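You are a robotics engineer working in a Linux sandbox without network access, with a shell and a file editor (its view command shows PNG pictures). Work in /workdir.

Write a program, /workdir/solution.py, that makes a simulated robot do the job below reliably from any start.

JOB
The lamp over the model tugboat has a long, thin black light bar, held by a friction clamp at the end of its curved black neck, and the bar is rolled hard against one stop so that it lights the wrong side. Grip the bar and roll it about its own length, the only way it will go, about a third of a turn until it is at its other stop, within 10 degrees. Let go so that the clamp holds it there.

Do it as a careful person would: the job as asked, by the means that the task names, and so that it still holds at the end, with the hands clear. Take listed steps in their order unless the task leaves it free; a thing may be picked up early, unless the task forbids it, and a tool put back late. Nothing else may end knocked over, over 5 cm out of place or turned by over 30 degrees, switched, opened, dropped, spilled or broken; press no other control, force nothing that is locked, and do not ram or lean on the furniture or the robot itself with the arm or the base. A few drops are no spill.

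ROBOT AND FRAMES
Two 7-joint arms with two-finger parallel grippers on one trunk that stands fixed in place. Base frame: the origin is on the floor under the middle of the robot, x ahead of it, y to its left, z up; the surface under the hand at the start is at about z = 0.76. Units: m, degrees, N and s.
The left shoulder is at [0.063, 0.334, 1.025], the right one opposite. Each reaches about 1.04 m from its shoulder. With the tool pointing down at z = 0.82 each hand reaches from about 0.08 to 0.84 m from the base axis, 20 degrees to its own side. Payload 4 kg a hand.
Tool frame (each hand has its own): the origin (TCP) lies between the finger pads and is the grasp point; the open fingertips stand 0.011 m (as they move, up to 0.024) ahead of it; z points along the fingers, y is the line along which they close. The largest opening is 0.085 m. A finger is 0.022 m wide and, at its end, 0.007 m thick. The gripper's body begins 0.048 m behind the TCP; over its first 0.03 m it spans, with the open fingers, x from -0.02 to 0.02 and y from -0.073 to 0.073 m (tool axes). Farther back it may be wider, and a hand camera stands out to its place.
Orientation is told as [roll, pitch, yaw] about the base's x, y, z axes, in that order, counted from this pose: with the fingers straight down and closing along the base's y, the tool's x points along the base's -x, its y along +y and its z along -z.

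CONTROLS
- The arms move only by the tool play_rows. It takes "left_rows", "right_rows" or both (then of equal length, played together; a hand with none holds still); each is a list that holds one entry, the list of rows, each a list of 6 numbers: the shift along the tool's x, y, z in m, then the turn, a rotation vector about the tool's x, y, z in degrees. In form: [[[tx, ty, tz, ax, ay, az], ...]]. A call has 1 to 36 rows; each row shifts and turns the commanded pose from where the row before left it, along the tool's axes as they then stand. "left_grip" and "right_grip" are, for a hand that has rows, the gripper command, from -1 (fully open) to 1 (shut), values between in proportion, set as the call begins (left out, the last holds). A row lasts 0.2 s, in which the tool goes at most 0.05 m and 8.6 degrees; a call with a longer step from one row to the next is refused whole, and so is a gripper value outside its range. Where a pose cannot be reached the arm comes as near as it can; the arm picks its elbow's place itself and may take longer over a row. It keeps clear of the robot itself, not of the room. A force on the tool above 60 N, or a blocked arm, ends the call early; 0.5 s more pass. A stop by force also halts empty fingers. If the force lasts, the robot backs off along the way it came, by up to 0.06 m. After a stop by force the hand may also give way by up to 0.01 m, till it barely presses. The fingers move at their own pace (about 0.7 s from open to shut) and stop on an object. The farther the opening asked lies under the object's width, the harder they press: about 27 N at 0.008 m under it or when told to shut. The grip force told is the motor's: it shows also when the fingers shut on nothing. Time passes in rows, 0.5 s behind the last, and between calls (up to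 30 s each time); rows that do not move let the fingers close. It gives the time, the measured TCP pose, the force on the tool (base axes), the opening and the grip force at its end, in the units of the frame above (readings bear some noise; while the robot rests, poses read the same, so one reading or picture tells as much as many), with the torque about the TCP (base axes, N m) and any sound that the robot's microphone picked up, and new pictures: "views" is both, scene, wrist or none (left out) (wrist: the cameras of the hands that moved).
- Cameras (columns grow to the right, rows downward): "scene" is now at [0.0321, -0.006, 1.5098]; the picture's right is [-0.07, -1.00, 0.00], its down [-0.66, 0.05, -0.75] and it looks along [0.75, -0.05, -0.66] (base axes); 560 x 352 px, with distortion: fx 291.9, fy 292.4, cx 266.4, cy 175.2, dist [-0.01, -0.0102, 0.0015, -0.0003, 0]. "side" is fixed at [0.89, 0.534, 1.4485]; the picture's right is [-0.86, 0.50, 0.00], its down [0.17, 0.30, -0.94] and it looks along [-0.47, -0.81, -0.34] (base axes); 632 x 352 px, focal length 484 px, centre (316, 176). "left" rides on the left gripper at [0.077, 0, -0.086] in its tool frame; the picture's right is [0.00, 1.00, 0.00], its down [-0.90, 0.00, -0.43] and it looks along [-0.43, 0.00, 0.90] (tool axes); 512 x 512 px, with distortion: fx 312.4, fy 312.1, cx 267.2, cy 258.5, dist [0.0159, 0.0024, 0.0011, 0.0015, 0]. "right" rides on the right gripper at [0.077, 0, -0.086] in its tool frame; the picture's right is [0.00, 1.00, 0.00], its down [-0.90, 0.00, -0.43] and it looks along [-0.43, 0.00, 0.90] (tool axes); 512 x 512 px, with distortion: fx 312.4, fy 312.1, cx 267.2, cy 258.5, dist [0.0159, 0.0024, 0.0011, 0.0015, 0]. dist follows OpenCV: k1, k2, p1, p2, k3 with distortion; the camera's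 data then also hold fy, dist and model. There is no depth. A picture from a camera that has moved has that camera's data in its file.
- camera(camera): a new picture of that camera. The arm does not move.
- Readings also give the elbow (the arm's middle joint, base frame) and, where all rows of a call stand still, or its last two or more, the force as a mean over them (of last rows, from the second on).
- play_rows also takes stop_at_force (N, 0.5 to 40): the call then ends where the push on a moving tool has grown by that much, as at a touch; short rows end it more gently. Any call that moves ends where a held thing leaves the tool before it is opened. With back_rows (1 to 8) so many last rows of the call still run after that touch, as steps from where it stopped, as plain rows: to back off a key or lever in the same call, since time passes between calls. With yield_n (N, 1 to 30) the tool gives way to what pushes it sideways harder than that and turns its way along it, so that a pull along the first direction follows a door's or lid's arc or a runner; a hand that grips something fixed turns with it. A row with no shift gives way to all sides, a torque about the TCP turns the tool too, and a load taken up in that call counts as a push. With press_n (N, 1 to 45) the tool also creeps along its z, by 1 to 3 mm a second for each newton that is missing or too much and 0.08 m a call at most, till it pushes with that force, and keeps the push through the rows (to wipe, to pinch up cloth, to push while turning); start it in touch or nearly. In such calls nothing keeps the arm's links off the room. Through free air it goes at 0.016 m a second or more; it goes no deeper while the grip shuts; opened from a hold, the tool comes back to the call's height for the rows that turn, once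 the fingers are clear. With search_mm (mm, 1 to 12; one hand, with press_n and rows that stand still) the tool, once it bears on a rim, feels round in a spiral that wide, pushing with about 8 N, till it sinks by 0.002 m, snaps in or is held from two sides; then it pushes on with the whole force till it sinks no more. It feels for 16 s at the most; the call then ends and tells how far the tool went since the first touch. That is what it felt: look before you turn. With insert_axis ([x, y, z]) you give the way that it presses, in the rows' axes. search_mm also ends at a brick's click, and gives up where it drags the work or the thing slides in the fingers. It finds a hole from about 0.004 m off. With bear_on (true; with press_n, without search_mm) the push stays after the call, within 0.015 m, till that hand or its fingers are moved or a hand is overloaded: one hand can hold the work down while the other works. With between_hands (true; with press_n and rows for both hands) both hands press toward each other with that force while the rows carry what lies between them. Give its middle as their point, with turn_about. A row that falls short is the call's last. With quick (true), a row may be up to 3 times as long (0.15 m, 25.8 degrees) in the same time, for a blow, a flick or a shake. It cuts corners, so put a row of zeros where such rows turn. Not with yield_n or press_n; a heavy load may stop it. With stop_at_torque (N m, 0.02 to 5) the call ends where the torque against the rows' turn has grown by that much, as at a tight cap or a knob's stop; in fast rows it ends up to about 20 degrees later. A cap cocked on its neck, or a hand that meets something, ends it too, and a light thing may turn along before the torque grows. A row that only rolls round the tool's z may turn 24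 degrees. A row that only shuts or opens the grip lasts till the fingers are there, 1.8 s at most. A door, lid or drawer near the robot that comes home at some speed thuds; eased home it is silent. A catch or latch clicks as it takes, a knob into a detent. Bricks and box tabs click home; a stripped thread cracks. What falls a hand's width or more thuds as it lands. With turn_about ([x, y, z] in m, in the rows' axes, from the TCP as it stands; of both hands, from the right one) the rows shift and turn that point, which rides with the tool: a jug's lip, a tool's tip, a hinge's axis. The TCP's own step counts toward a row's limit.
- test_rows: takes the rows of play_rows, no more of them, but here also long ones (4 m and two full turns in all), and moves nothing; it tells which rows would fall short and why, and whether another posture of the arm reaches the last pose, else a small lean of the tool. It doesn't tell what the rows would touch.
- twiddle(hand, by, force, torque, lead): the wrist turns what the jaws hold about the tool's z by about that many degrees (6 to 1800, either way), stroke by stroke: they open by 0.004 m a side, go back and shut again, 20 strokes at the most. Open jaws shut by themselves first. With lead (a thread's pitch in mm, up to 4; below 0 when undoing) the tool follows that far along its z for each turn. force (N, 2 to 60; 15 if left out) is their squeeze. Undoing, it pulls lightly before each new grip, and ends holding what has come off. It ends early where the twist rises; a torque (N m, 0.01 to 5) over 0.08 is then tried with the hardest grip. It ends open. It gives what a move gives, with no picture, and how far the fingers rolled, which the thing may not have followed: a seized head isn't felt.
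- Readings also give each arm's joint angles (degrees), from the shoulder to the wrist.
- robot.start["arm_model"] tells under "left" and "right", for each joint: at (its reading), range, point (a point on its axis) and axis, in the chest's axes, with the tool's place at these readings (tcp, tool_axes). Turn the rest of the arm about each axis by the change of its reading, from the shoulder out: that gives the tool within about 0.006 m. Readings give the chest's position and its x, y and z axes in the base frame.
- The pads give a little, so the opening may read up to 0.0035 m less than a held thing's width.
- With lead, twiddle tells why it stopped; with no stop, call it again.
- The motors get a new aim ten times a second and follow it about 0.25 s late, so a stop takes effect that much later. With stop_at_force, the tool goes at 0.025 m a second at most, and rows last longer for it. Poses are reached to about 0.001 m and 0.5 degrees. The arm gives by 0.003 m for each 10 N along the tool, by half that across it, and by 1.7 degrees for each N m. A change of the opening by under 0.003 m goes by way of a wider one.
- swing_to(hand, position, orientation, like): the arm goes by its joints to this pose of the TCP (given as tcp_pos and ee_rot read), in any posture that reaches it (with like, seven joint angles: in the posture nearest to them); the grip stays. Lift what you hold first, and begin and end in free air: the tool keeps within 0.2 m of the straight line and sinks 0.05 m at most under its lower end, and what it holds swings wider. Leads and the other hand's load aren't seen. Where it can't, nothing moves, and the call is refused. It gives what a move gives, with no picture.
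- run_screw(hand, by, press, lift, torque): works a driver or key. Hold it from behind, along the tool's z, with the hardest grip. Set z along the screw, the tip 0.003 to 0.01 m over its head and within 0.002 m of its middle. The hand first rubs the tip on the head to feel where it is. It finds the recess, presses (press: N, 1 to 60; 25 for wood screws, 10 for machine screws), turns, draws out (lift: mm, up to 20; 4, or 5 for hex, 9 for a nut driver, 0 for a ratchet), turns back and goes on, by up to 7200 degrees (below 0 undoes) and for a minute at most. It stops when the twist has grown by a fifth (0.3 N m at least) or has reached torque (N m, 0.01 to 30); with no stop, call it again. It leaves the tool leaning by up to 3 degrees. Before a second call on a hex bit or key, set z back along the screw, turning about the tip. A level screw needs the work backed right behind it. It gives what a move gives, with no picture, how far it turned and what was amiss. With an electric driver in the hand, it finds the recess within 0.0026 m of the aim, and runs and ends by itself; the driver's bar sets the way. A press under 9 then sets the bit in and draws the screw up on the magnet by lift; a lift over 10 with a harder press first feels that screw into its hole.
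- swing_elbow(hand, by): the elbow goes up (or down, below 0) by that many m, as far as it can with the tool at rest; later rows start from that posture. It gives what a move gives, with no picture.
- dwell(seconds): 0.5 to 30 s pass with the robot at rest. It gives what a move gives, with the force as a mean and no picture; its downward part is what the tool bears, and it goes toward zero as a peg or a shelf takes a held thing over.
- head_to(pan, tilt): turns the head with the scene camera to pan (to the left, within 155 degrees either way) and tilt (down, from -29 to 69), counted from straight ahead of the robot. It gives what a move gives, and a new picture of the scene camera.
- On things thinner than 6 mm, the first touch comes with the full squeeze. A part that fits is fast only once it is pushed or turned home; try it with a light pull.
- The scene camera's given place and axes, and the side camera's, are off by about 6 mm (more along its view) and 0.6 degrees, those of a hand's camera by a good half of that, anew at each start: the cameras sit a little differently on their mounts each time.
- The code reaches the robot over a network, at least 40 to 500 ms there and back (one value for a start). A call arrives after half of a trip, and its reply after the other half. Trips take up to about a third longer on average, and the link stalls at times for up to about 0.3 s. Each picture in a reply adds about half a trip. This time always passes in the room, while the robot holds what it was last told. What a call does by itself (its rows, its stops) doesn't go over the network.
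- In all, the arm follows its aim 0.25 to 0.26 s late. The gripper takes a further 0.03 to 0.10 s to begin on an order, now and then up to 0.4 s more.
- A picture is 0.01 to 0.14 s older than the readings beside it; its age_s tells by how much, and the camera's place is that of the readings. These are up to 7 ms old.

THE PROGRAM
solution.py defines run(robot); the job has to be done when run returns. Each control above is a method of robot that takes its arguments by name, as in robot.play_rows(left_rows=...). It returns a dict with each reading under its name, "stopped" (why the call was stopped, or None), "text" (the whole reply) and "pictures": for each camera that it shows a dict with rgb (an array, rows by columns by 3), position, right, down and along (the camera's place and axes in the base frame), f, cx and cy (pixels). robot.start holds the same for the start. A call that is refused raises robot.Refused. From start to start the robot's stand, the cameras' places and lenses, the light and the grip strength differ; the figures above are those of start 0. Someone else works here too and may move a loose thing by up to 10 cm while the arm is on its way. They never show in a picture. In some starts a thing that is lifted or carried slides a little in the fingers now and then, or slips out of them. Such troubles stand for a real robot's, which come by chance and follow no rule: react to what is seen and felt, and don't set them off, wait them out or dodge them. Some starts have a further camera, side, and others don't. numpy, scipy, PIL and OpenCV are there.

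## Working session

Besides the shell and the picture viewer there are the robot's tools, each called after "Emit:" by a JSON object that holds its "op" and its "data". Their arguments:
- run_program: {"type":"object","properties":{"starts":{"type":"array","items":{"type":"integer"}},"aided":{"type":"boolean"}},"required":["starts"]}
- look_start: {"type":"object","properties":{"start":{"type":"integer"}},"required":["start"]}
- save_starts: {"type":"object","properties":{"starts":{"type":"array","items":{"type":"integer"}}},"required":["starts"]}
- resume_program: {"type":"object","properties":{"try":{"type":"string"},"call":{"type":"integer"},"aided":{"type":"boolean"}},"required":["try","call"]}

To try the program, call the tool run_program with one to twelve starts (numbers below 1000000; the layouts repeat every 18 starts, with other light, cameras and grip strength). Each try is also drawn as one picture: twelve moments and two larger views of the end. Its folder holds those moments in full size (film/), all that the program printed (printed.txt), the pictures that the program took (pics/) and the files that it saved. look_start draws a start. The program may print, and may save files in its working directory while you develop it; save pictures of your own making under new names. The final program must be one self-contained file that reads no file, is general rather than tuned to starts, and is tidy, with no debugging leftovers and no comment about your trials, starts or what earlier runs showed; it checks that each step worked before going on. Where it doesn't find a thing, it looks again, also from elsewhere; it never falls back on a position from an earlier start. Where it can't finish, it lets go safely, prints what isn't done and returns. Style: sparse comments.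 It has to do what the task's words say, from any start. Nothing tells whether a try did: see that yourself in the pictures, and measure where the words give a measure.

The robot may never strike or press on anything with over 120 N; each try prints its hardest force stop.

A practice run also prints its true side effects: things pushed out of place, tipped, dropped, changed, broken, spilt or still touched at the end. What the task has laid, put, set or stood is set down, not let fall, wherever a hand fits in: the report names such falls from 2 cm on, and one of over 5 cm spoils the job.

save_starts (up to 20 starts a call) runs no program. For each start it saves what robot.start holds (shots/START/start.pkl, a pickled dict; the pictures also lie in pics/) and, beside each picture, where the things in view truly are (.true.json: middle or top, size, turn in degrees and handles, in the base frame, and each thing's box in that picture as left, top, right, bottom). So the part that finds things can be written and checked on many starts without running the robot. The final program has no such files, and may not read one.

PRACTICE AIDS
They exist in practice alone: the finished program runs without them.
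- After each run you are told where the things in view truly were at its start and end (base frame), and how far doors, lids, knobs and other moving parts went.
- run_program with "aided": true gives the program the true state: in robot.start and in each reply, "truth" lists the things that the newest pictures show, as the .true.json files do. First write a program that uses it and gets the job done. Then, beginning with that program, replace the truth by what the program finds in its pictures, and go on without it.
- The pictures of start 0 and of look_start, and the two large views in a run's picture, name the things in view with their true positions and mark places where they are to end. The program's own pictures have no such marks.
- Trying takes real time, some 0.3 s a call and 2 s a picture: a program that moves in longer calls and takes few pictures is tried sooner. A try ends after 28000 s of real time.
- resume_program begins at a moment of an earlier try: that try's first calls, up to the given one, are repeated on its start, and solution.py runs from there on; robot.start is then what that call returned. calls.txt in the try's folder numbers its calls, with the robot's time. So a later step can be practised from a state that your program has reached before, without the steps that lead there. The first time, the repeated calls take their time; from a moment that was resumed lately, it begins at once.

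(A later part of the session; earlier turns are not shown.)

View /workdir/m5.png

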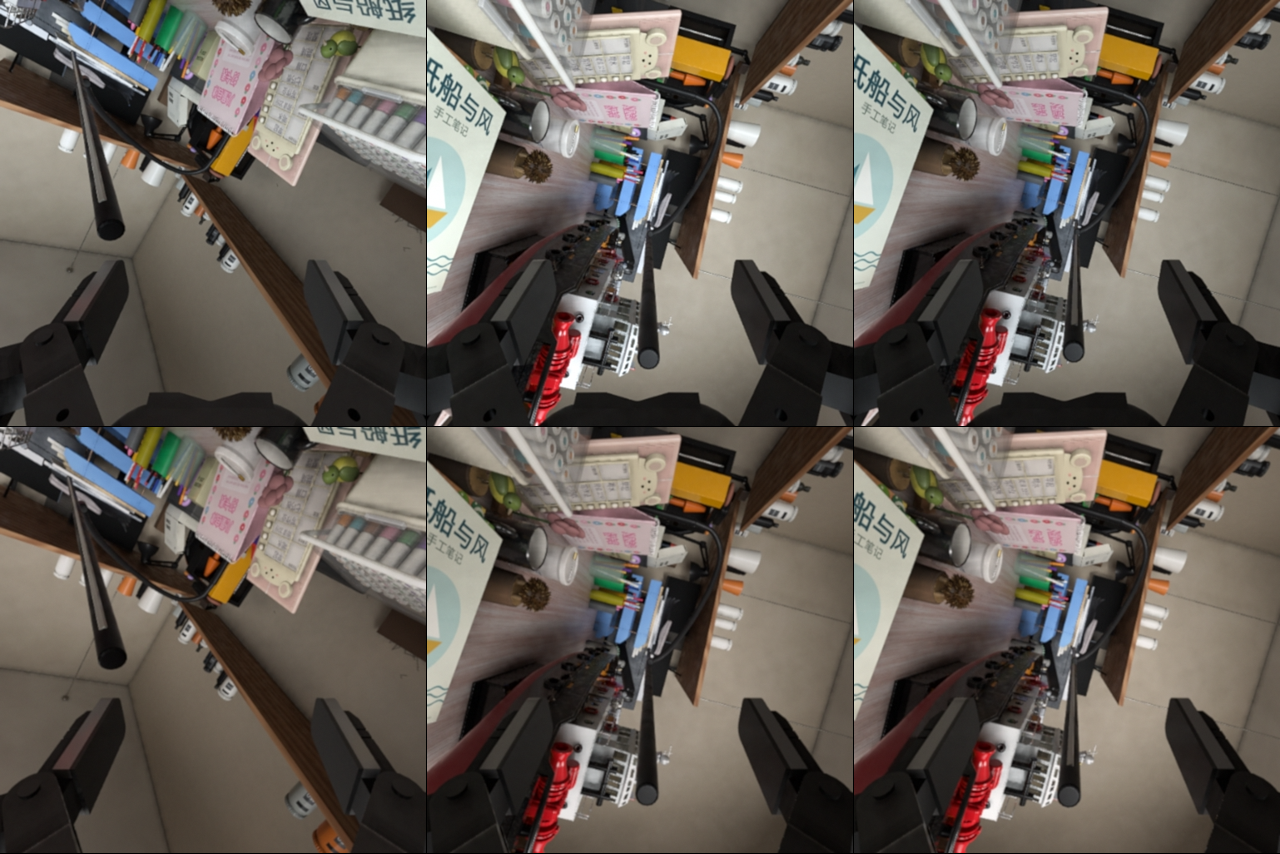

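View /workdir/runs/012_start29/film.png

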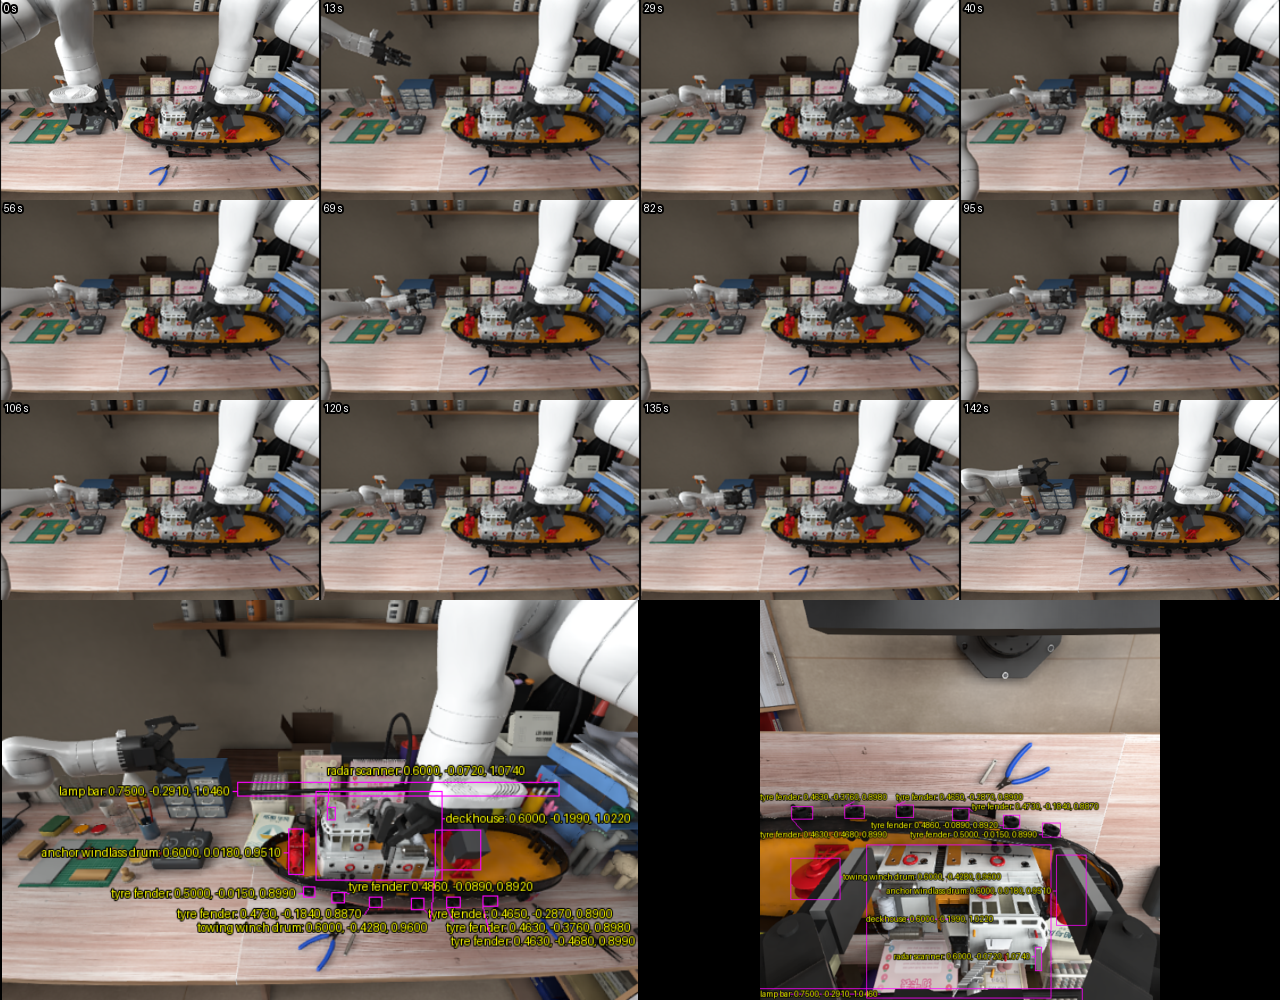

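Emit:
{"op": "run_program", "data": {"starts": [1005,20014,300005,412344,555553,987662,7002,64513,123456,777777,850001,999998]}}

```text
start 1005: the program ran to its end; ended at 129 s after 60 calls; force stops 0; side effects: none; picture: runs/013_start1005/film.png
truly, at the start (base frame, m): lamp bar middle [0.75, -0.291, 1.046], turned to -60.0 degrees (shut -60.0, open 60.0); radar scanner middle [0.6, -0.072, 1.074], turned to 0.0 degrees (shut 0.0, open 360.0); deckhouse middle [0.6, -0.199, 1.022], turned -90.0 degrees; tyre fender middle [0.473, -0.184, 0.887], turned to -0.0 degrees (shut 0.0, open 70.0); tyre fender middle [0.486, -0.089, 0.892], turned to -0.0 degrees (shut 0.0, open 70.0); tyre fender middle [0.465, -0.287, 0.89], turned to -0.0 degrees (shut 0.0, open 70.0); tyre fender middle [0.5, -0.015, 0.899], turned to -0.0 degrees (shut 0.0, open 70.0); anchor windlass drum middle [0.6, 0.018, 0.951], turned to 0.0 degrees (shut 0.0, open 360.0); tyre fender middle [0.463, -0.376, 0.898], turned to -0.0 degrees (shut 0.0, open 70.0); towing winch drum middle [0.6, -0.428, 0.96], turned to 0.0 degrees (shut 0.0, open 360.0); tyre fender middle [0.463, -0.468, 0.899], turned to -0.0 degrees (shut 0.0, open 70.0)
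truly, at the end (base frame, m): lamp bar middle [0.75, -0.291, 1.046], turned to 59.9 degrees (shut -60.0, open 60.0); radar scanner middle [0.6, -0.072, 1.074], turned to 0.0 degrees (shut 0.0, open 360.0); deckhouse middle [0.6, -0.199, 1.022], turned -90.0 degrees; tyre fender middle [0.473, -0.184, 0.887], turned to -0.0 degrees (shut 0.0, open 70.0); tyre fender middle [0.486, -0.089, 0.892], turned to -0.0 degrees (shut 0.0, open 70.0); tyre fender middle [0.465, -0.287, 0.89], turned to -0.0 degrees (shut 0.0, open 70.0); anchor windlass drum middle [0.6, 0.018, 0.951], turned to 0.0 degrees (shut 0.0, open 360.0); tyre fender middle [0.5, -0.015, 0.899], turned to -0.0 degrees (shut 0.0, open 70.0); tyre fender middle [0.463, -0.376, 0.898], turned to -0.0 degrees (shut 0.0, open 70.0); towing winch drum middle [0.6, -0.428, 0.96], turned to 0.0 degrees (shut 0.0, open 360.0); tyre fender middle [0.463, -0.468, 0.899], turned to -0.0 degrees (shut 0.0, open 70.0)
truly, parts that move: lamp bar turns from -60 (shut) to 60 (open) degrees: -60 at the start, -60 to 60 on the way, 59.9 at the end; radar scanner turns from 0 (shut) to 360 (open) degrees: 0 at the start, 0 to 0 on the way, 0 at the end; tyre fender turns from 0 (shut) to 70 (open) degrees: -0 at the start, -0 to -0 on the way, -0 at the end; tyre fender turns from 0 (shut) to 70 (open) degrees: -0 at the start, -0 to -0 on the way, -0 at the end; tyre fender turns from 0 (shut) to 70 (open) degrees: -0 at the start, -0 to -0 on the way, -0 at the end; tyre fender turns from 0 (shut) to 70 (open) degrees: -0 at the start, -0 to -0 on the way, -0 at the end; anchor windlass drum turns from 0 (shut) to 360 (open) degrees: 0 at the start, 0 to 0 on the way, 0 at the end; tyre fender turns from 0 (shut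) to 70 (open) degrees: -0 at the start, -0 to -0 on the way, -0 at the end
Stroke of 22 degrees: the bar has rolled 23.5 degrees in all.
Stroke of 55 degrees: the bar has rolled 74.7 degrees in all.
Stroke of 51 degrees: the bar has rolled 121.0 degrees in all.
Stroke of 12 degrees: the bar has rolled 120.4 degrees in all.
Done: the bar rolled 120 degrees and rests at its other stop.

start 20014: the program ran to its end; ended at 141 s after 60 calls; force stops 0; side effects: none; picture: runs/013_start20014/film.png
truly, at the start (base frame, m): lamp bar middle [0.75, -0.291, 1.046], turned to -60.0 degrees (shut -60.0, open 60.0); radar scanner middle [0.6, -0.072, 1.074], turned to 0.0 degrees (shut 0.0, open 360.0); tyre fender middle [0.468, -0.556, 0.905], turned to -0.0 degrees (shut 0.0, open 70.0); tyre fender middle [0.5, -0.015, 0.899], turned to -0.0 degrees (shut 0.0, open 70.0); anchor windlass drum middle [0.6, 0.018, 0.951], turned to 0.0 degrees (shut 0.0, open 360.0); tyre fender middle [0.463, -0.468, 0.899], turned to -0.0 degrees (shut 0.0, open 70.0); tyre fender middle [0.486, -0.089, 0.892], turned to -0.0 degrees (shut 0.0, open 70.0); tyre fender middle [0.462, -0.376, 0.898], turned to -0.0 degrees (shut 0.0, open 70.0); towing winch drum middle [0.6, -0.428, 0.96], turned to 0.0 degrees (shut 0.0, open 360.0)
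truly, at the end (base frame, m): lamp bar middle [0.75, -0.291, 1.046], turned to 60.0 degrees (shut -60.0, open 60.0); radar scanner middle [0.6, -0.072, 1.074], turned to 0.0 degrees (shut 0.0, open 360.0); anchor windlass drum middle [0.6, 0.018, 0.951], turned to 0.0 degrees (shut 0.0, open 360.0); tyre fender middle [0.468, -0.556, 0.905], turned to -0.0 degrees (shut 0.0, open 70.0); tyre fender middle [0.463, -0.468, 0.899], turned to -0.0 degrees (shut 0.0, open 70.0); tyre fender middle [0.462, -0.376, 0.898], turned to -0.0 degrees (shut 0.0, open 70.0); tyre fender middle [0.7, -0.015, 0.899], turned to -0.0 degrees (shut 0.0, open 70.0); towing winch drum middle [0.6, -0.428, 0.96], turned to 0.0 degrees (shut 0.0, open 360.0); tyre fender middle [0.5, -0.015, 0.899], turned to -0.0 degrees (shut 0.0, open 70.0)
truly, parts that move: lamp bar turns from -60 (shut) to 60 (open) degrees: -60 at the start, -60 to 60 on the way, 60 at the end; radar scanner turns from 0 (shut) to 360 (open) degrees: 0 at the start, 0 to 0 on the way, 0 at the end; tyre fender turns from 0 (shut) to 70 (open) degrees: -0 at the start, -0 to -0 on the way, -0 at the end; tyre fender turns from 0 (shut) to 70 (open) degrees: -0 at the start, -0 to -0 on the way, -0 at the end; anchor windlass drum turns from 0 (shut) to 360 (open) degrees: 0 at the start, 0 to 0 on the way, 0 at the end; tyre fender turns from 0 (shut) to 70 (open) degrees: -0 at the start, -0 to -0 on the way, -0 at the end; tyre fender turns from 0 (shut) to 70 (open) degrees: -0 at the start, -0 to -0 on the way, -0 at the end; tyre fender turns from 0 (shut) to 70 (open) degrees: -0 at the start, -0 to -0 on the way, -0 at the end
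Stroke of 22 degrees: the bar has rolled 22.2 degrees in all.
Stroke of 55 degrees: the bar has rolled 68.7 degrees in all.
Stroke of 55 degrees: the bar has rolled 121.3 degrees in all.
Stroke of 12 degrees: the bar has rolled 120.5 degrees in all.
Done: the bar rolled 121 degrees and rests at its other stop.

start 300005: the program ran to its end; ended at 128 s after 60 calls; force stops 0; side effects: none; picture: runs/013_start300005/film.png
truly, at the start (base frame, m): lamp bar middle [0.75, -0.291, 1.046], turned to -60.0 degrees (shut -60.0, open 60.0); radar scanner middle [0.6, -0.072, 1.074], turned to 0.0 degrees (shut 0.0, open 360.0); deckhouse middle [0.6, -0.199, 1.022], turned -90.0 degrees; tyre fender middle [0.473, -0.184, 0.887], turned to -0.0 degrees (shut 0.0, open 70.0); tyre fender middle [0.486, -0.089, 0.892], turned to -0.0 degrees (shut 0.0, open 70.0); tyre fender middle [0.5, -0.015, 0.899], turned to -0.0 degrees (shut 0.0, open 70.0); tyre fender middle [0.465, -0.287, 0.89], turned to -0.0 degrees (shut 0.0, open 70.0); anchor windlass drum middle [0.6, 0.018, 0.951], turned to 0.0 degrees (shut 0.0, open 360.0); tyre fender middle [0.462, -0.376, 0.898], turned to -0.0 degrees (shut 0.0, open 70.0); clipper lever middle [0.437, -0.128, 0.766], turned to -0.0 degrees (shut 0.0, open 30.0)
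truly, at the end (base frame, m): lamp bar middle [0.75, -0.291, 1.046], turned to 60.0 degrees (shut -60.0, open 60.0); radar scanner middle [0.6, -0.072, 1.074], turned to 0.0 degrees (shut 0.0, open 360.0); deckhouse middle [0.6, -0.199, 1.022], turned -90.0 degrees; tyre fender middle [0.473, -0.184, 0.887], turned to -0.0 degrees (shut 0.0, open 70.0); tyre fender middle [0.486, -0.089, 0.892], turned to -0.0 degrees (shut 0.0, open 70.0); anchor windlass drum middle [0.6, 0.018, 0.951], turned to 0.0 degrees (shut 0.0, open 360.0); tyre fender middle [0.5, -0.015, 0.899], turned to -0.0 degrees (shut 0.0, open 70.0); tyre fender middle [0.465, -0.287, 0.89], turned to -0.0 degrees (shut 0.0, open 70.0); tyre fender middle [0.462, -0.376, 0.898], turned to -0.0 degrees (shut 0.0, open 70.0); clipper lever middle [0.437, -0.128, 0.766], turned to -0.0 degrees (shut 0.0, open 30.0)
truly, parts that move: lamp bar turns from -60 (shut) to 60 (open) degrees: -60 at the start, -60 to 60 on the way, 60 at the end; radar scanner turns from 0 (shut) to 360 (open) degrees: 0 at the start, 0 to 0 on the way, 0 at the end; tyre fender turns from 0 (shut) to 70 (open) degrees: -0 at the start, -0 to -0 on the way, -0 at the end; tyre fender turns from 0 (shut) to 70 (open) degrees: -0 at the start, -0 to -0 on the way, -0 at the end; tyre fender turns from 0 (shut) to 70 (open) degrees: -0 at the start, -0 to -0 on the way, -0 at the end; tyre fender turns from 0 (shut) to 70 (open) degrees: -0 at the start, -0 to -0 on the way, -0 at the end; anchor windlass drum turns from 0 (shut) to 360 (open) degrees: 0 at the start, 0 to 0 on the way, 0 at the end; tyre fender turns from 0 (shut) to 70 (open) degrees: -0 at the start, -0 to -0 on the way, -0 at the end
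Stroke of 22 degrees: the bar has rolled 23.5 degrees in all.
Stroke of 55 degrees: the bar has rolled 73.7 degrees in all.
Stroke of 52 degrees: the bar has rolled 121.5 degrees in all.
Stroke of 12 degrees: the bar has rolled 121.7 degrees in all.
Done: the bar rolled 122 degrees and rests at its other stop.

start 412344: the program ran to its end; ended at 131 s after 60 calls; force stops 0; side effects: none; picture: runs/013_start412344/film.png
truly, at the start (base frame, m): lamp bar middle [0.75, -0.341, 1.046], turned to -60.0 degrees (shut -60.0, open 60.0); radar scanner middle [0.6, -0.122, 1.074], turned to 0.0 degrees (shut 0.0, open 360.0); deckhouse middle [0.6, -0.249, 1.022], turned -90.0 degrees; tyre fender middle [0.473, -0.234, 0.887], turned to -0.0 degrees (shut 0.0, open 70.0); tyre fender middle [0.486, -0.139, 0.892], turned to -0.0 degrees (shut 0.0, open 70.0); tyre fender middle [0.465, -0.337, 0.89], turned to -0.0 degrees (shut 0.0, open 70.0); tyre fender middle [0.5, -0.065, 0.899], turned to -0.0 degrees (shut 0.0, open 70.0); anchor windlass drum middle [0.6, -0.032, 0.951], turned to 0.0 degrees (shut 0.0, open 360.0); tyre fender middle [0.463, -0.426, 0.898], turned to -0.0 degrees (shut 0.0, open 70.0)
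truly, at the end (base frame, m): lamp bar middle [0.75, -0.341, 1.046], turned to 60.0 degrees (shut -60.0, open 60.0); radar scanner middle [0.6, -0.122, 1.074], turned to 0.0 degrees (shut 0.0, open 360.0); deckhouse middle [0.6, -0.249, 1.022], turned -90.0 degrees; tyre fender middle [0.473, -0.234, 0.887], turned to -0.0 degrees (shut 0.0, open 70.0); tyre fender middle [0.486, -0.139, 0.892], turned to -0.0 degrees (shut 0.0, open 70.0); anchor windlass drum middle [0.6, -0.032, 0.951], turned to 0.0 degrees (shut 0.0, open 360.0); tyre fender middle [0.465, -0.337, 0.89], turned to -0.0 degrees (shut 0.0, open 70.0); tyre fender middle [0.5, -0.065, 0.899], turned to -0.0 degrees (shut 0.0, open 70.0); tyre fender middle [0.463, -0.426, 0.898], turned to -0.0 degrees (shut 0.0, open 70.0); tyre fender middle [0.7, -0.065, 0.899], turned to -0.0 degrees (shut 0.0, open 70.0)
truly, parts that move: lamp bar turns from -60 (shut) to 60 (open) degrees: -60 at the start, -60 to 60 on the way, 60 at the end; radar scanner turns from 0 (shut) to 360 (open) degrees: 0 at the start, 0 to 0 on the way, 0 at the end; tyre fender turns from 0 (shut) to 70 (open) degrees: -0 at the start, -0 to -0 on the way, -0 at the end; tyre fender turns from 0 (shut) to 70 (open) degrees: -0 at the start, -0 to -0 on the way, -0 at the end; tyre fender turns from 0 (shut) to 70 (open) degrees: -0 at the start, -0 to -0 on the way, -0 at the end; tyre fender turns from 0 (shut) to 70 (open) degrees: -0 at the start, -0 to -0 on the way, -0 at the end; anchor windlass drum turns from 0 (shut) to 360 (open) degrees: 0 at the start, 0 to 0 on the way, 0 at the end; tyre fender turns from 0 (shut) to 70 (open) degrees: -0 at the start, -0 to -0 on the way, -0 at the end
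Stroke of 22 degrees: the bar has rolled 24.0 degrees in all.
Stroke of 55 degrees: the bar has rolled 71.1 degrees in all.
Stroke of 55 degrees: the bar has rolled 121.5 degrees in all.
Stroke of 12 degrees: the bar has rolled 120.8 degrees in all.
Done: the bar rolled 121 degrees and rests at its other stop.

start 555553: the program ran to its end; ended at 129 s after 60 calls; force stops 0; side effects: none; picture: runs/013_start555553/film.png
truly, at the start (base frame, m): lamp bar middle [0.8, -0.241, 1.046], turned to -60.0 degrees (shut -60.0, open 60.0); radar scanner middle [0.65, -0.022, 1.074], turned to 0.0 degrees (shut 0.0, open 360.0); tyre fender middle [0.523, -0.134, 0.887], turned to -0.0 degrees (shut 0.0, open 70.0); deckhouse middle [0.65, -0.149, 1.022], turned -90.0 degrees; tyre fender middle [0.515, -0.237, 0.89], turned to -0.0 degrees (shut 0.0, open 70.0); tyre fender middle [0.536, -0.039, 0.892], turned to -0.0 degrees (shut 0.0, open 70.0); tyre fender middle [0.55, 0.035, 0.899], turned to -0.0 degrees (shut 0.0, open 70.0); tyre fender middle [0.512, -0.326, 0.898], turned to -0.0 degrees (shut 0.0, open 70.0); anchor windlass drum middle [0.65, 0.068, 0.951], turned to 0.0 degrees (shut 0.0, open 360.0)
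truly, at the end (base frame, m): lamp bar middle [0.8, -0.241, 1.046], turned to 60.0 degrees (shut -60.0, open 60.0); radar scanner middle [0.65, -0.022, 1.074], turned to 0.0 degrees (shut 0.0, open 360.0); tyre fender middle [0.523, -0.134, 0.887], turned to -0.0 degrees (shut 0.0, open 70.0); anchor windlass drum middle [0.65, 0.068, 0.951], turned to 0.0 degrees (shut 0.0, open 360.0); deckhouse middle [0.65, -0.149, 1.022], turned -90.0 degrees; tyre fender middle [0.515, -0.237, 0.89], turned to -0.0 degrees (shut 0.0, open 70.0); tyre fender middle [0.536, -0.039, 0.892], turned to -0.0 degrees (shut 0.0, open 70.0); tyre fender middle [0.512, -0.326, 0.898], turned to -0.0 degrees (shut 0.0, open 70.0); tyre fender middle [0.55, 0.035, 0.899], turned to -0.0 degrees (shut 0.0, open 70.0); tyre fender middle [0.75, 0.035, 0.899], turned to -0.0 degrees (shut 0.0, open 70.0)
truly, parts that move: lamp bar turns from -60 (shut) to 60 (open) degrees: -60 at the start, -60 to 60 on the way, 60 at the end; radar scanner turns from 0 (shut) to 360 (open) degrees: 0 at the start, 0 to 0 on the way, 0 at the end; tyre fender turns from 0 (shut) to 70 (open) degrees: -0 at the start, -0 to -0 on the way, -0 at the end; tyre fender turns from 0 (shut) to 70 (open) degrees: -0 at the start, -0 to -0 on the way, -0 at the end; tyre fender turns from 0 (shut) to 70 (open) degrees: -0 at the start, -0 to -0 on the way, -0 at the end; tyre fender turns from 0 (shut) to 70 (open) degrees: -0 at the start, -0 to -0 on the way, -0 at the end; tyre fender turns from 0 (shut) to 70 (open) degrees: -0 at the start, -0 to -0 on the way, -0 at the end; anchor windlass drum turns from 0 (shut) to 360 (open) degrees: 0 at the start, 0 to 0 on the way, 0 at the end
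Stroke of 22 degrees: the bar has rolled 22.1 degrees in all.
Stroke of 55 degrees: the bar has rolled 68.9 degrees in all.
Stroke of 55 degrees: the bar has rolled 120.7 degrees in all.
Stroke of 12 degrees: the bar has rolled 121.3 degrees in all.
Done: the bar rolled 121 degrees and rests at its other stop.

start 987662: the program ran to its end; ended at 132 s after 60 calls; force stops 0; side effects: none; picture: runs/013_start987662/film.png
truly, at the start (base frame, m): lamp bar middle [0.75, -0.291, 1.046], turned to -60.0 degrees (shut -60.0, open 60.0); radar scanner middle [0.6, -0.072, 1.074], turned to 0.0 degrees (shut 0.0, open 360.0); deckhouse middle [0.6, -0.199, 1.022], turned -90.0 degrees; tyre fender middle [0.473, -0.184, 0.887], turned to -0.0 degrees (shut 0.0, open 70.0); tyre fender middle [0.465, -0.287, 0.89], turned to -0.0 degrees (shut 0.0, open 70.0); tyre fender middle [0.486, -0.089, 0.892], turned to -0.0 degrees (shut 0.0, open 70.0); tyre fender middle [0.5, -0.015, 0.899], turned to -0.0 degrees (shut 0.0, open 70.0); tyre fender middle [0.463, -0.376, 0.898], turned to -0.0 degrees (shut 0.0, open 70.0); anchor windlass drum middle [0.6, 0.018, 0.951], turned to 0.0 degrees (shut 0.0, open 360.0); towing winch drum middle [0.6, -0.428, 0.96], turned to 0.0 degrees (shut 0.0, open 360.0); tyre fender middle [0.463, -0.468, 0.899], turned to -0.0 degrees (shut 0.0, open 70.0)
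truly, at the end (base frame, m): lamp bar middle [0.75, -0.291, 1.046], turned to 59.9 degrees (shut -60.0, open 60.0); radar scanner middle [0.6, -0.072, 1.074], turned to 0.0 degrees (shut 0.0, open 360.0); deckhouse middle [0.6, -0.199, 1.022], turned -90.0 degrees; tyre fender middle [0.473, -0.184, 0.887], turned to -0.0 degrees (shut 0.0, open 70.0); tyre fender middle [0.465, -0.287, 0.89], turned to -0.0 degrees (shut 0.0, open 70.0); tyre fender middle [0.486, -0.089, 0.892], turned to -0.0 degrees (shut 0.0, open 70.0); anchor windlass drum middle [0.6, 0.018, 0.951], turned to 0.0 degrees (shut 0.0, open 360.0); tyre fender middle [0.5, -0.015, 0.899], turned to -0.0 degrees (shut 0.0, open 70.0); tyre fender middle [0.463, -0.376, 0.898], turned to -0.0 degrees (shut 0.0, open 70.0); tyre fender middle [0.7, -0.015, 0.899], turned to -0.0 degrees (shut 0.0, open 70.0); towing winch drum middle [0.6, -0.428, 0.96], turned to 0.0 degrees (shut 0.0, open 360.0); tyre fender middle [0.463, -0.468, 0.899], turned to -0.0 degrees (shut 0.0, open 70.0)
truly, parts that move: lamp bar turns from -60 (shut) to 60 (open) degrees: -60 at the start, -60 to 60 on the way, 59.9 at the end; radar scanner turns from 0 (shut) to 360 (open) degrees: 0 at the start, 0 to 0 on the way, 0 at the end; tyre fender turns from 0 (shut) to 70 (open) degrees: -0 at the start, -0 to -0 on the way, -0 at the end; tyre fender turns from 0 (shut) to 70 (open) degrees: -0 at the start, -0 to -0 on the way, -0 at the end; tyre fender turns from 0 (shut) to 70 (open) degrees: -0 at the start, -0 to -0 on the way, -0 at the end; tyre fender turns from 0 (shut) to 70 (open) degrees: -0 at the start, -0 to -0 on the way, -0 at the end; tyre fender turns from 0 (shut) to 70 (open) degrees: -0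 at the start, -0 to -0 on the way, -0 at the end; anchor windlass drum turns from 0 (shut) to 360 (open) degrees: 0 at the start, 0 to 0 on the way, 0 at the end
Stroke of 22 degrees: the bar has rolled 23.4 degrees in all.
Stroke of 55 degrees: the bar has rolled 69.9 degrees in all.
Stroke of 55 degrees: the bar has rolled 122.8 degrees in all.
Stroke of 12 degrees: the bar has rolled 122.4 degrees in all.
Done: the bar rolled 122 degrees and rests at its other stop.

start 7002: the program ran to its end; ended at 155 s after 61 calls; force stops 0; side effects: none; picture: runs/013_start7002/film.png
truly, at the start (base frame, m): lamp bar middle [0.75, -0.341, 1.046], turned to -60.0 degrees (shut -60.0, open 60.0); radar scanner middle [0.6, -0.122, 1.074], turned to 0.0 degrees (shut 0.0, open 360.0); deckhouse middle [0.6, -0.249, 1.022], turned -90.0 degrees; tyre fender middle [0.473, -0.234, 0.887], turned to -0.0 degrees (shut 0.0, open 70.0); tyre fender middle [0.486, -0.139, 0.892], turned to -0.0 degrees (shut 0.0, open 70.0); tyre fender middle [0.465, -0.337, 0.89], turned to -0.0 degrees (shut 0.0, open 70.0); tyre fender middle [0.5, -0.065, 0.899], turned to -0.0 degrees (shut 0.0, open 70.0); anchor windlass drum middle [0.6, -0.032, 0.951], turned to 0.0 degrees (shut 0.0, open 360.0); tyre fender middle [0.463, -0.426, 0.898], turned to -0.0 degrees (shut 0.0, open 70.0)
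truly, at the end (base frame, m): lamp bar middle [0.75, -0.341, 1.046], turned to 60.0 degrees (shut -60.0, open 60.0); radar scanner middle [0.6, -0.122, 1.074], turned to 0.0 degrees (shut 0.0, open 360.0); deckhouse middle [0.6, -0.249, 1.022], turned -90.0 degrees; tyre fender middle [0.473, -0.234, 0.887], turned to -0.0 degrees (shut 0.0, open 70.0); tyre fender middle [0.486, -0.139, 0.892], turned to -0.0 degrees (shut 0.0, open 70.0); anchor windlass drum middle [0.6, -0.032, 0.951], turned to 0.0 degrees (shut 0.0, open 360.0); tyre fender middle [0.465, -0.337, 0.89], turned to -0.0 degrees (shut 0.0, open 70.0); tyre fender middle [0.5, -0.065, 0.899], turned to -0.0 degrees (shut 0.0, open 70.0); tyre fender middle [0.463, -0.426, 0.898], turned to -0.0 degrees (shut 0.0, open 70.0); tyre fender middle [0.7, -0.065, 0.899], turned to -0.0 degrees (shut 0.0, open 70.0)
truly, parts that move: lamp bar turns from -60 (shut) to 60 (open) degrees: -60 at the start, -60 to 60 on the way, 60 at the end; radar scanner turns from 0 (shut) to 360 (open) degrees: 0 at the start, 0 to 0 on the way, 0 at the end; tyre fender turns from 0 (shut) to 70 (open) degrees: -0 at the start, -0 to -0 on the way, -0 at the end; tyre fender turns from 0 (shut) to 70 (open) degrees: -0 at the start, -0 to -0 on the way, -0 at the end; tyre fender turns from 0 (shut) to 70 (open) degrees: -0 at the start, -0 to -0 on the way, -0 at the end; tyre fender turns from 0 (shut) to 70 (open) degrees: -0 at the start, -0 to -0 on the way, -0 at the end; anchor windlass drum turns from 0 (shut) to 360 (open) degrees: 0 at the start, 0 to 0 on the way, 0 at the end; tyre fender turns from 0 (shut) to 70 (open) degrees: -0 at the start, -0 to -0 on the way, -0 at the end
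Stroke of 22 degrees: the bar has rolled 23.9 degrees in all.
Stroke of 55 degrees: the bar has rolled 73.3 degrees in all.
Stroke of 53 degrees: the bar has rolled 122.6 degrees in all.
Stroke of 12 degrees: the bar has rolled 122.7 degrees in all.
Done: the bar rolled 123 degrees and rests at its other stop.

start 64513: the program ran to its end; ended at 127 s after 60 calls; force stops 0; side effects: none; picture: runs/013_start64513/film.png
truly, at the start (base frame, m): lamp bar middle [0.8, -0.241, 1.046], turned to -60.0 degrees (shut -60.0, open 60.0); radar scanner middle [0.65, -0.022, 1.074], turned to 0.0 degrees (shut 0.0, open 360.0); tyre fender middle [0.523, -0.134, 0.887], turned to -0.0 degrees (shut 0.0, open 70.0); deckhouse middle [0.65, -0.149, 1.022], turned -90.0 degrees; tyre fender middle [0.515, -0.237, 0.89], turned to -0.0 degrees (shut 0.0, open 70.0); tyre fender middle [0.536, -0.039, 0.892], turned to -0.0 degrees (shut 0.0, open 70.0); tyre fender middle [0.512, -0.326, 0.898], turned to -0.0 degrees (shut 0.0, open 70.0); tyre fender middle [0.55, 0.035, 0.899], turned to -0.0 degrees (shut 0.0, open 70.0); anchor windlass drum middle [0.65, 0.068, 0.951], turned to 0.0 degrees (shut 0.0, open 360.0); tyre fender middle [0.513, -0.419, 0.899], turned to -0.0 degrees (shut 0.0, open 70.0)
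truly, at the end (base frame, m): lamp bar middle [0.8, -0.241, 1.046], turned to 60.0 degrees (shut -60.0, open 60.0); radar scanner middle [0.65, -0.022, 1.074], turned to 0.0 degrees (shut 0.0, open 360.0); tyre fender middle [0.523, -0.134, 0.887], turned to -0.0 degrees (shut 0.0, open 70.0); anchor windlass drum middle [0.65, 0.068, 0.951], turned to 0.0 degrees (shut 0.0, open 360.0); deckhouse middle [0.65, -0.149, 1.022], turned -90.0 degrees; tyre fender middle [0.515, -0.237, 0.89], turned to -0.0 degrees (shut 0.0, open 70.0); tyre fender middle [0.536, -0.039, 0.892], turned to -0.0 degrees (shut 0.0, open 70.0); tyre fender middle [0.512, -0.326, 0.898], turned to -0.0 degrees (shut 0.0, open 70.0); tyre fender middle [0.55, 0.035, 0.899], turned to -0.0 degrees (shut 0.0, open 70.0); tyre fender middle [0.75, 0.035, 0.899], turned to -0.0 degrees (shut 0.0, open 70.0); tyre fender middle [0.513, -0.419, 0.899], turned to -0.0 degrees (shut 0.0, open 70.0)
truly, parts that move: lamp bar turns from -60 (shut) to 60 (open) degrees: -60 at the start, -60 to 60 on the way, 60 at the end; radar scanner turns from 0 (shut) to 360 (open) degrees: 0 at the start, 0 to 0 on the way, 0 at the end; tyre fender turns from 0 (shut) to 70 (open) degrees: -0 at the start, -0 to -0 on the way, -0 at the end; tyre fender turns from 0 (shut) to 70 (open) degrees: -0 at the start, -0 to -0 on the way, -0 at the end; tyre fender turns from 0 (shut) to 70 (open) degrees: -0 at the start, -0 to -0 on the way, -0 at the end; tyre fender turns from 0 (shut) to 70 (open) degrees: -0 at the start, -0 to -0 on the way, -0 at the end; tyre fender turns from 0 (shut) to 70 (open) degrees: -0 at the start, -0 to -0 on the way, -0 at the end; anchor windlass drum turns from 0 (shut) to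 360 (open) degrees: 0 at the start, 0 to 0 on the way, 0 at the end
Stroke of 22 degrees: the bar has rolled 23.7 degrees in all.
Stroke of 55 degrees: the bar has rolled 72.8 degrees in all.
Stroke of 53 degrees: the bar has rolled 120.9 degrees in all.
Stroke of 12 degrees: the bar has rolled 120.8 degrees in all.
Done: the bar rolled 121 degrees and rests at its other stop.

start 123456: the program ran to its end; ended at 148 s after 60 calls; force stops 0; side effects: none; picture: runs/013_start123456/film.png
truly, at the start (base frame, m): lamp bar middle [0.8, -0.241, 1.046], turned to -60.0 degrees (shut -60.0, open 60.0); radar scanner middle [0.65, -0.022, 1.074], turned to 0.0 degrees (shut 0.0, open 360.0); tyre fender middle [0.523, -0.134, 0.887], turned to -0.0 degrees (shut 0.0, open 70.0); tyre fender middle [0.515, -0.237, 0.89], turned to -0.0 degrees (shut 0.0, open 70.0); deckhouse middle [0.65, -0.149, 1.022], turned -90.0 degrees; tyre fender middle [0.536, -0.039, 0.892], turned to -0.0 degrees (shut 0.0, open 70.0); tyre fender middle [0.55, 0.035, 0.899], turned to -0.0 degrees (shut 0.0, open 70.0); tyre fender middle [0.512, -0.326, 0.898], turned to -0.0 degrees (shut 0.0, open 70.0); anchor windlass drum middle [0.65, 0.068, 0.951], turned to 0.0 degrees (shut 0.0, open 360.0); tyre fender middle [0.513, -0.419, 0.899], turned to -0.0 degrees (shut 0.0, open 70.0)
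truly, at the end (base frame, m): lamp bar middle [0.8, -0.241, 1.046], turned to 60.0 degrees (shut -60.0, open 60.0); radar scanner middle [0.65, -0.022, 1.074], turned to 0.0 degrees (shut 0.0, open 360.0); anchor windlass drum middle [0.65, 0.068, 0.951], turned to 0.0 degrees (shut 0.0, open 360.0); tyre fender middle [0.523, -0.134, 0.887], turned to -0.0 degrees (shut 0.0, open 70.0); tyre fender middle [0.515, -0.237, 0.89], turned to -0.0 degrees (shut 0.0, open 70.0); deckhouse middle [0.65, -0.149, 1.022], turned -90.0 degrees; tyre fender middle [0.536, -0.039, 0.892], turned to -0.0 degrees (shut 0.0, open 70.0); tyre fender middle [0.512, -0.326, 0.898], turned to -0.0 degrees (shut 0.0, open 70.0); tyre fender middle [0.55, 0.035, 0.899], turned to -0.0 degrees (shut 0.0, open 70.0); tyre fender middle [0.75, 0.035, 0.899], turned to -0.0 degrees (shut 0.0, open 70.0); tyre fender middle [0.513, -0.419, 0.899], turned to -0.0 degrees (shut 0.0, open 70.0)
truly, parts that move: lamp bar turns from -60 (shut) to 60 (open) degrees: -60 at the start, -60 to 60 on the way, 60 at the end; radar scanner turns from 0 (shut) to 360 (open) degrees: 0 at the start, 0 to 0 on the way, 0 at the end; tyre fender turns from 0 (shut) to 70 (open) degrees: -0 at the start, -0 to -0 on the way, -0 at the end; tyre fender turns from 0 (shut) to 70 (open) degrees: -0 at the start, -0 to -0 on the way, -0 at the end; tyre fender turns from 0 (shut) to 70 (open) degrees: -0 at the start, -0 to -0 on the way, -0 at the end; tyre fender turns from 0 (shut) to 70 (open) degrees: -0 at the start, -0 to -0 on the way, -0 at the end; tyre fender turns from 0 (shut) to 70 (open) degrees: -0 at the start, -0 to -0 on the way, -0 at the end; anchor windlass drum turns from 0 (shut) to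 360 (open) degrees: 0 at the start, 0 to 0 on the way, 0 at the end
Stroke of 22 degrees: the bar has rolled 22.8 degrees in all.
Stroke of 55 degrees: the bar has rolled 71.0 degrees in all.
Stroke of 55 degrees: the bar has rolled 121.2 degrees in all.
Stroke of 12 degrees: the bar has rolled 121.3 degrees in all.
Done: the bar rolled 121 degrees and rests at its other stop.

start 777777: the program ran to its end; ended at 127 s after 60 calls; force stops 0; side effects: none; picture: runs/013_start777777/film.png
truly, at the start (base frame, m): lamp bar middle [0.75, -0.291, 1.046], turned to -60.0 degrees (shut -60.0, open 60.0); radar scanner middle [0.6, -0.072, 1.074], turned to 0.0 degrees (shut 0.0, open 360.0); deckhouse middle [0.6, -0.199, 1.022], turned -90.0 degrees; tyre fender middle [0.473, -0.184, 0.887], turned to -0.0 degrees (shut 0.0, open 70.0); tyre fender middle [0.486, -0.089, 0.892], turned to -0.0 degrees (shut 0.0, open 70.0); tyre fender middle [0.5, -0.015, 0.899], turned to -0.0 degrees (shut 0.0, open 70.0); tyre fender middle [0.465, -0.287, 0.89], turned to -0.0 degrees (shut 0.0, open 70.0); anchor windlass drum middle [0.6, 0.018, 0.951], turned to 0.0 degrees (shut 0.0, open 360.0); tyre fender middle [0.462, -0.376, 0.898], turned to -0.0 degrees (shut 0.0, open 70.0); clipper lever middle [0.437, -0.128, 0.766], turned to -0.0 degrees (shut 0.0, open 30.0)
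truly, at the end (base frame, m): lamp bar middle [0.75, -0.291, 1.046], turned to 59.9 degrees (shut -60.0, open 60.0); radar scanner middle [0.6, -0.072, 1.074], turned to 0.0 degrees (shut 0.0, open 360.0); deckhouse middle [0.6, -0.199, 1.022], turned -90.0 degrees; tyre fender middle [0.473, -0.184, 0.887], turned to -0.0 degrees (shut 0.0, open 70.0); tyre fender middle [0.486, -0.089, 0.892], turned to -0.0 degrees (shut 0.0, open 70.0); anchor windlass drum middle [0.6, 0.018, 0.951], turned to 0.0 degrees (shut 0.0, open 360.0); tyre fender middle [0.5, -0.015, 0.899], turned to -0.0 degrees (shut 0.0, open 70.0); tyre fender middle [0.465, -0.287, 0.89], turned to -0.0 degrees (shut 0.0, open 70.0); tyre fender middle [0.462, -0.376, 0.898], turned to -0.0 degrees (shut 0.0, open 70.0); tyre fender middle [0.7, -0.015, 0.899], turned to -0.0 degrees (shut 0.0, open 70.0); clipper lever middle [0.437, -0.128, 0.766], turned to -0.0 degrees (shut 0.0, open 30.0)
truly, parts that move: lamp bar turns from -60 (shut) to 60 (open) degrees: -60 at the start, -60 to 60 on the way, 59.9 at the end; radar scanner turns from 0 (shut) to 360 (open) degrees: 0 at the start, 0 to 0 on the way, 0 at the end; tyre fender turns from 0 (shut) to 70 (open) degrees: -0 at the start, -0 to -0 on the way, -0 at the end; tyre fender turns from 0 (shut) to 70 (open) degrees: -0 at the start, -0 to -0 on the way, -0 at the end; tyre fender turns from 0 (shut) to 70 (open) degrees: -0 at the start, -0 to -0 on the way, -0 at the end; tyre fender turns from 0 (shut) to 70 (open) degrees: -0 at the start, -0 to -0 on the way, -0 at the end; anchor windlass drum turns from 0 (shut) to 360 (open) degrees: 0 at the start, 0 to 0 on the way, 0 at the end; tyre fender turns from 0 (shut) to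 70 (open) degrees: -0 at the start, -0 to -0 on the way, -0 at the end
Stroke of 22 degrees: the bar has rolled 21.9 degrees in all.
Stroke of 55 degrees: the bar has rolled 72.1 degrees in all.
Stroke of 54 degrees: the bar has rolled 121.7 degrees in all.
Stroke of 12 degrees: the bar has rolled 120.8 degrees in all.
Done: the bar rolled 121 degrees and rests at its other stop.

start 850001: the program ran to its end; ended at 132 s after 60 calls; force stops 0; side effects: none; picture: runs/013_start850001/film.png
truly, at the start (base frame, m): lamp bar middle [0.75, -0.291, 1.046], turned to -60.0 degrees (shut -60.0, open 60.0); radar scanner middle [0.6, -0.072, 1.074], turned to 0.0 degrees (shut 0.0, open 360.0); deckhouse middle [0.6, -0.199, 1.022], turned -90.0 degrees; tyre fender middle [0.473, -0.184, 0.887], turned to -0.0 degrees (shut 0.0, open 70.0); tyre fender middle [0.486, -0.089, 0.892], turned to -0.0 degrees (shut 0.0, open 70.0); tyre fender middle [0.465, -0.287, 0.89], turned to -0.0 degrees (shut 0.0, open 70.0); tyre fender middle [0.5, -0.015, 0.899], turned to -0.0 degrees (shut 0.0, open 70.0); anchor windlass drum middle [0.6, 0.018, 0.951], turned to 0.0 degrees (shut 0.0, open 360.0); tyre fender middle [0.462, -0.376, 0.898], turned to -0.0 degrees (shut 0.0, open 70.0); clipper lever middle [0.437, -0.128, 0.766], turned to -0.0 degrees (shut 0.0, open 30.0)
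truly, at the end (base frame, m): lamp bar middle [0.75, -0.291, 1.046], turned to 60.0 degrees (shut -60.0, open 60.0); radar scanner middle [0.6, -0.072, 1.074], turned to 0.0 degrees (shut 0.0, open 360.0); deckhouse middle [0.6, -0.199, 1.022], turned -90.0 degrees; tyre fender middle [0.473, -0.184, 0.887], turned to -0.0 degrees (shut 0.0, open 70.0); tyre fender middle [0.486, -0.089, 0.892], turned to -0.0 degrees (shut 0.0, open 70.0); anchor windlass drum middle [0.6, 0.018, 0.951], turned to 0.0 degrees (shut 0.0, open 360.0); tyre fender middle [0.465, -0.287, 0.89], turned to -0.0 degrees (shut 0.0, open 70.0); tyre fender middle [0.5, -0.015, 0.899], turned to -0.0 degrees (shut 0.0, open 70.0); tyre fender middle [0.462, -0.376, 0.898], turned to -0.0 degrees (shut 0.0, open 70.0); clipper lever middle [0.437, -0.128, 0.766], turned to -0.0 degrees (shut 0.0, open 30.0)
truly, parts that move: lamp bar turns from -60 (shut) to 60 (open) degrees: -60 at the start, -60 to 60 on the way, 60 at the end; radar scanner turns from 0 (shut) to 360 (open) degrees: 0 at the start, 0 to 0 on the way, 0 at the end; tyre fender turns from 0 (shut) to 70 (open) degrees: -0 at the start, -0 to -0 on the way, -0 at the end; tyre fender turns from 0 (shut) to 70 (open) degrees: -0 at the start, -0 to -0 on the way, -0 at the end; tyre fender turns from 0 (shut) to 70 (open) degrees: -0 at the start, -0 to -0 on the way, -0 at the end; tyre fender turns from 0 (shut) to 70 (open) degrees: -0 at the start, -0 to -0 on the way, -0 at the end; anchor windlass drum turns from 0 (shut) to 360 (open) degrees: 0 at the start, 0 to 0 on the way, 0 at the end; tyre fender turns from 0 (shut) to 70 (open) degrees: -0 at the start, -0 to -0 on the way, -0 at the end
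Stroke of 22 degrees: the bar has rolled 22.8 degrees in all.
Stroke of 55 degrees: the bar has rolled 71.7 degrees in all.
Stroke of 54 degrees: the bar has rolled 121.3 degrees in all.
Stroke of 12 degrees: the bar has rolled 121.4 degrees in all.
Done: the bar rolled 121 degrees and rests at its other stop.

start 999998: the program ran to its end; ended at 125 s after 61 calls; force stops 0; side effects: none; picture: runs/013_start999998/film.png
truly, at the start (base frame, m): lamp bar middle [0.75, -0.291, 1.046], turned to -60.0 degrees (shut -60.0, open 60.0); radar scanner middle [0.6, -0.072, 1.074], turned to 0.0 degrees (shut 0.0, open 360.0); deckhouse middle [0.6, -0.199, 1.022], turned -90.0 degrees; tyre fender middle [0.473, -0.184, 0.887], turned to -0.0 degrees (shut 0.0, open 70.0); tyre fender middle [0.486, -0.089, 0.892], turned to -0.0 degrees (shut 0.0, open 70.0); tyre fender middle [0.5, -0.015, 0.899], turned to -0.0 degrees (shut 0.0, open 70.0); tyre fender middle [0.465, -0.287, 0.89], turned to -0.0 degrees (shut 0.0, open 70.0); anchor windlass drum middle [0.6, 0.018, 0.951], turned to 0.0 degrees (shut 0.0, open 360.0); tyre fender middle [0.462, -0.376, 0.898], turned to -0.0 degrees (shut 0.0, open 70.0); clipper lever middle [0.437, -0.128, 0.766], turned to -0.0 degrees (shut 0.0, open 30.0)
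truly, at the end (base frame, m): lamp bar middle [0.75, -0.291, 1.046], turned to 60.0 degrees (shut -60.0, open 60.0); radar scanner middle [0.6, -0.072, 1.074], turned to 0.0 degrees (shut 0.0, open 360.0); deckhouse middle [0.6, -0.199, 1.022], turned -90.0 degrees; tyre fender middle [0.473, -0.184, 0.887], turned to -0.0 degrees (shut 0.0, open 70.0); tyre fender middle [0.486, -0.089, 0.892], turned to -0.0 degrees (shut 0.0, open 70.0); tyre fender middle [0.5, -0.015, 0.899], turned to -0.0 degrees (shut 0.0, open 70.0); anchor windlass drum middle [0.6, 0.018, 0.951], turned to 0.0 degrees (shut 0.0, open 360.0); tyre fender middle [0.465, -0.287, 0.89], turned to -0.0 degrees (shut 0.0, open 70.0); tyre fender middle [0.462, -0.376, 0.898], turned to -0.0 degrees (shut 0.0, open 70.0); tyre fender middle [0.7, -0.015, 0.899], turned to -0.0 degrees (shut 0.0, open 70.0); clipper lever middle [0.437, -0.128, 0.766], turned to -0.0 degrees (shut 0.0, open 30.0)
truly, parts that move: lamp bar turns from -60 (shut) to 60 (open) degrees: -60 at the start, -60 to 60 on the way, 60 at the end; radar scanner turns from 0 (shut) to 360 (open) degrees: 0 at the start, 0 to 0 on the way, 0 at the end; tyre fender turns from 0 (shut) to 70 (open) degrees: -0 at the start, -0 to -0 on the way, -0 at the end; tyre fender turns from 0 (shut) to 70 (open) degrees: -0 at the start, -0 to -0 on the way, -0 at the end; tyre fender turns from 0 (shut) to 70 (open) degrees: -0 at the start, -0 to -0 on the way, -0 at the end; tyre fender turns from 0 (shut) to 70 (open) degrees: -0 at the start, -0 to -0 on the way, -0 at the end; anchor windlass drum turns from 0 (shut) to 360 (open) degrees: 0 at the start, 0 to 0 on the way, 0 at the end; tyre fender turns from 0 (shut) to 70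 (open) degrees: -0 at the start, -0 to -0 on the way, -0 at the end
Stroke of 22 degrees: the bar has rolled 23.5 degrees in all.
Stroke of 55 degrees: the bar has rolled 70.3 degrees in all.
Stroke of 55 degrees: the bar has rolled 121.5 degrees in all.
Stroke of 12 degrees: the bar has rolled 121.5 degrees in all.
Done: the bar rolled 121 degrees and rests at its other stop.
```

```bash
cd /workdir && md5sum solution.py v4.py && grep -n "#\|print(\|^import\|^from" solution.py
```

```text
973911d63f4a857e4c03a0c7402afc45  solution.py
973911d63f4a857e4c03a0c7402afc45  v4.py
8:import cv2
9:import numpy as np
10:from scipy.ndimage import gaussian_filter1d
11:from scipy.optimize import least_squares
12:from scipy.spatial.transform import Rotation
33:# For each new search: a shift of the camera's places and a shift of its aim.
41:# Camera's bearing: wrist's bearing, tool's lean, camera's distance from the axis, TCP's from the end.
236:    # Seen aslant, the rim of the end face reaches past its middle.
288:    # Before a dark background the line found may stop short of the end, so it is followed outward.
377:            # Go round the way that keeps the last joint within its range.
470:            # A lamp's light swings through straight down, so that way is tried first.
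532:            print(f"Stroke of {sweep:.0f} degrees: the bar has rolled {self.rolled:.1f} degrees in all.")
535:            # A halt short of the full travel may be the pads slipping, so it takes more strokes to trust.
574:            print(f"Backing off: {trouble}.")
579:            print(f"Not done: the hand is not clear of the lamp: {trouble}.")
585:        print(f"Done: the bar rolled {job.rolled:.0f} degrees and rests at its other stop.")
587:        print(f"Not done: the bar was last seen rolled by {job.rolled:.0f} degrees, not at its other stop.")
```

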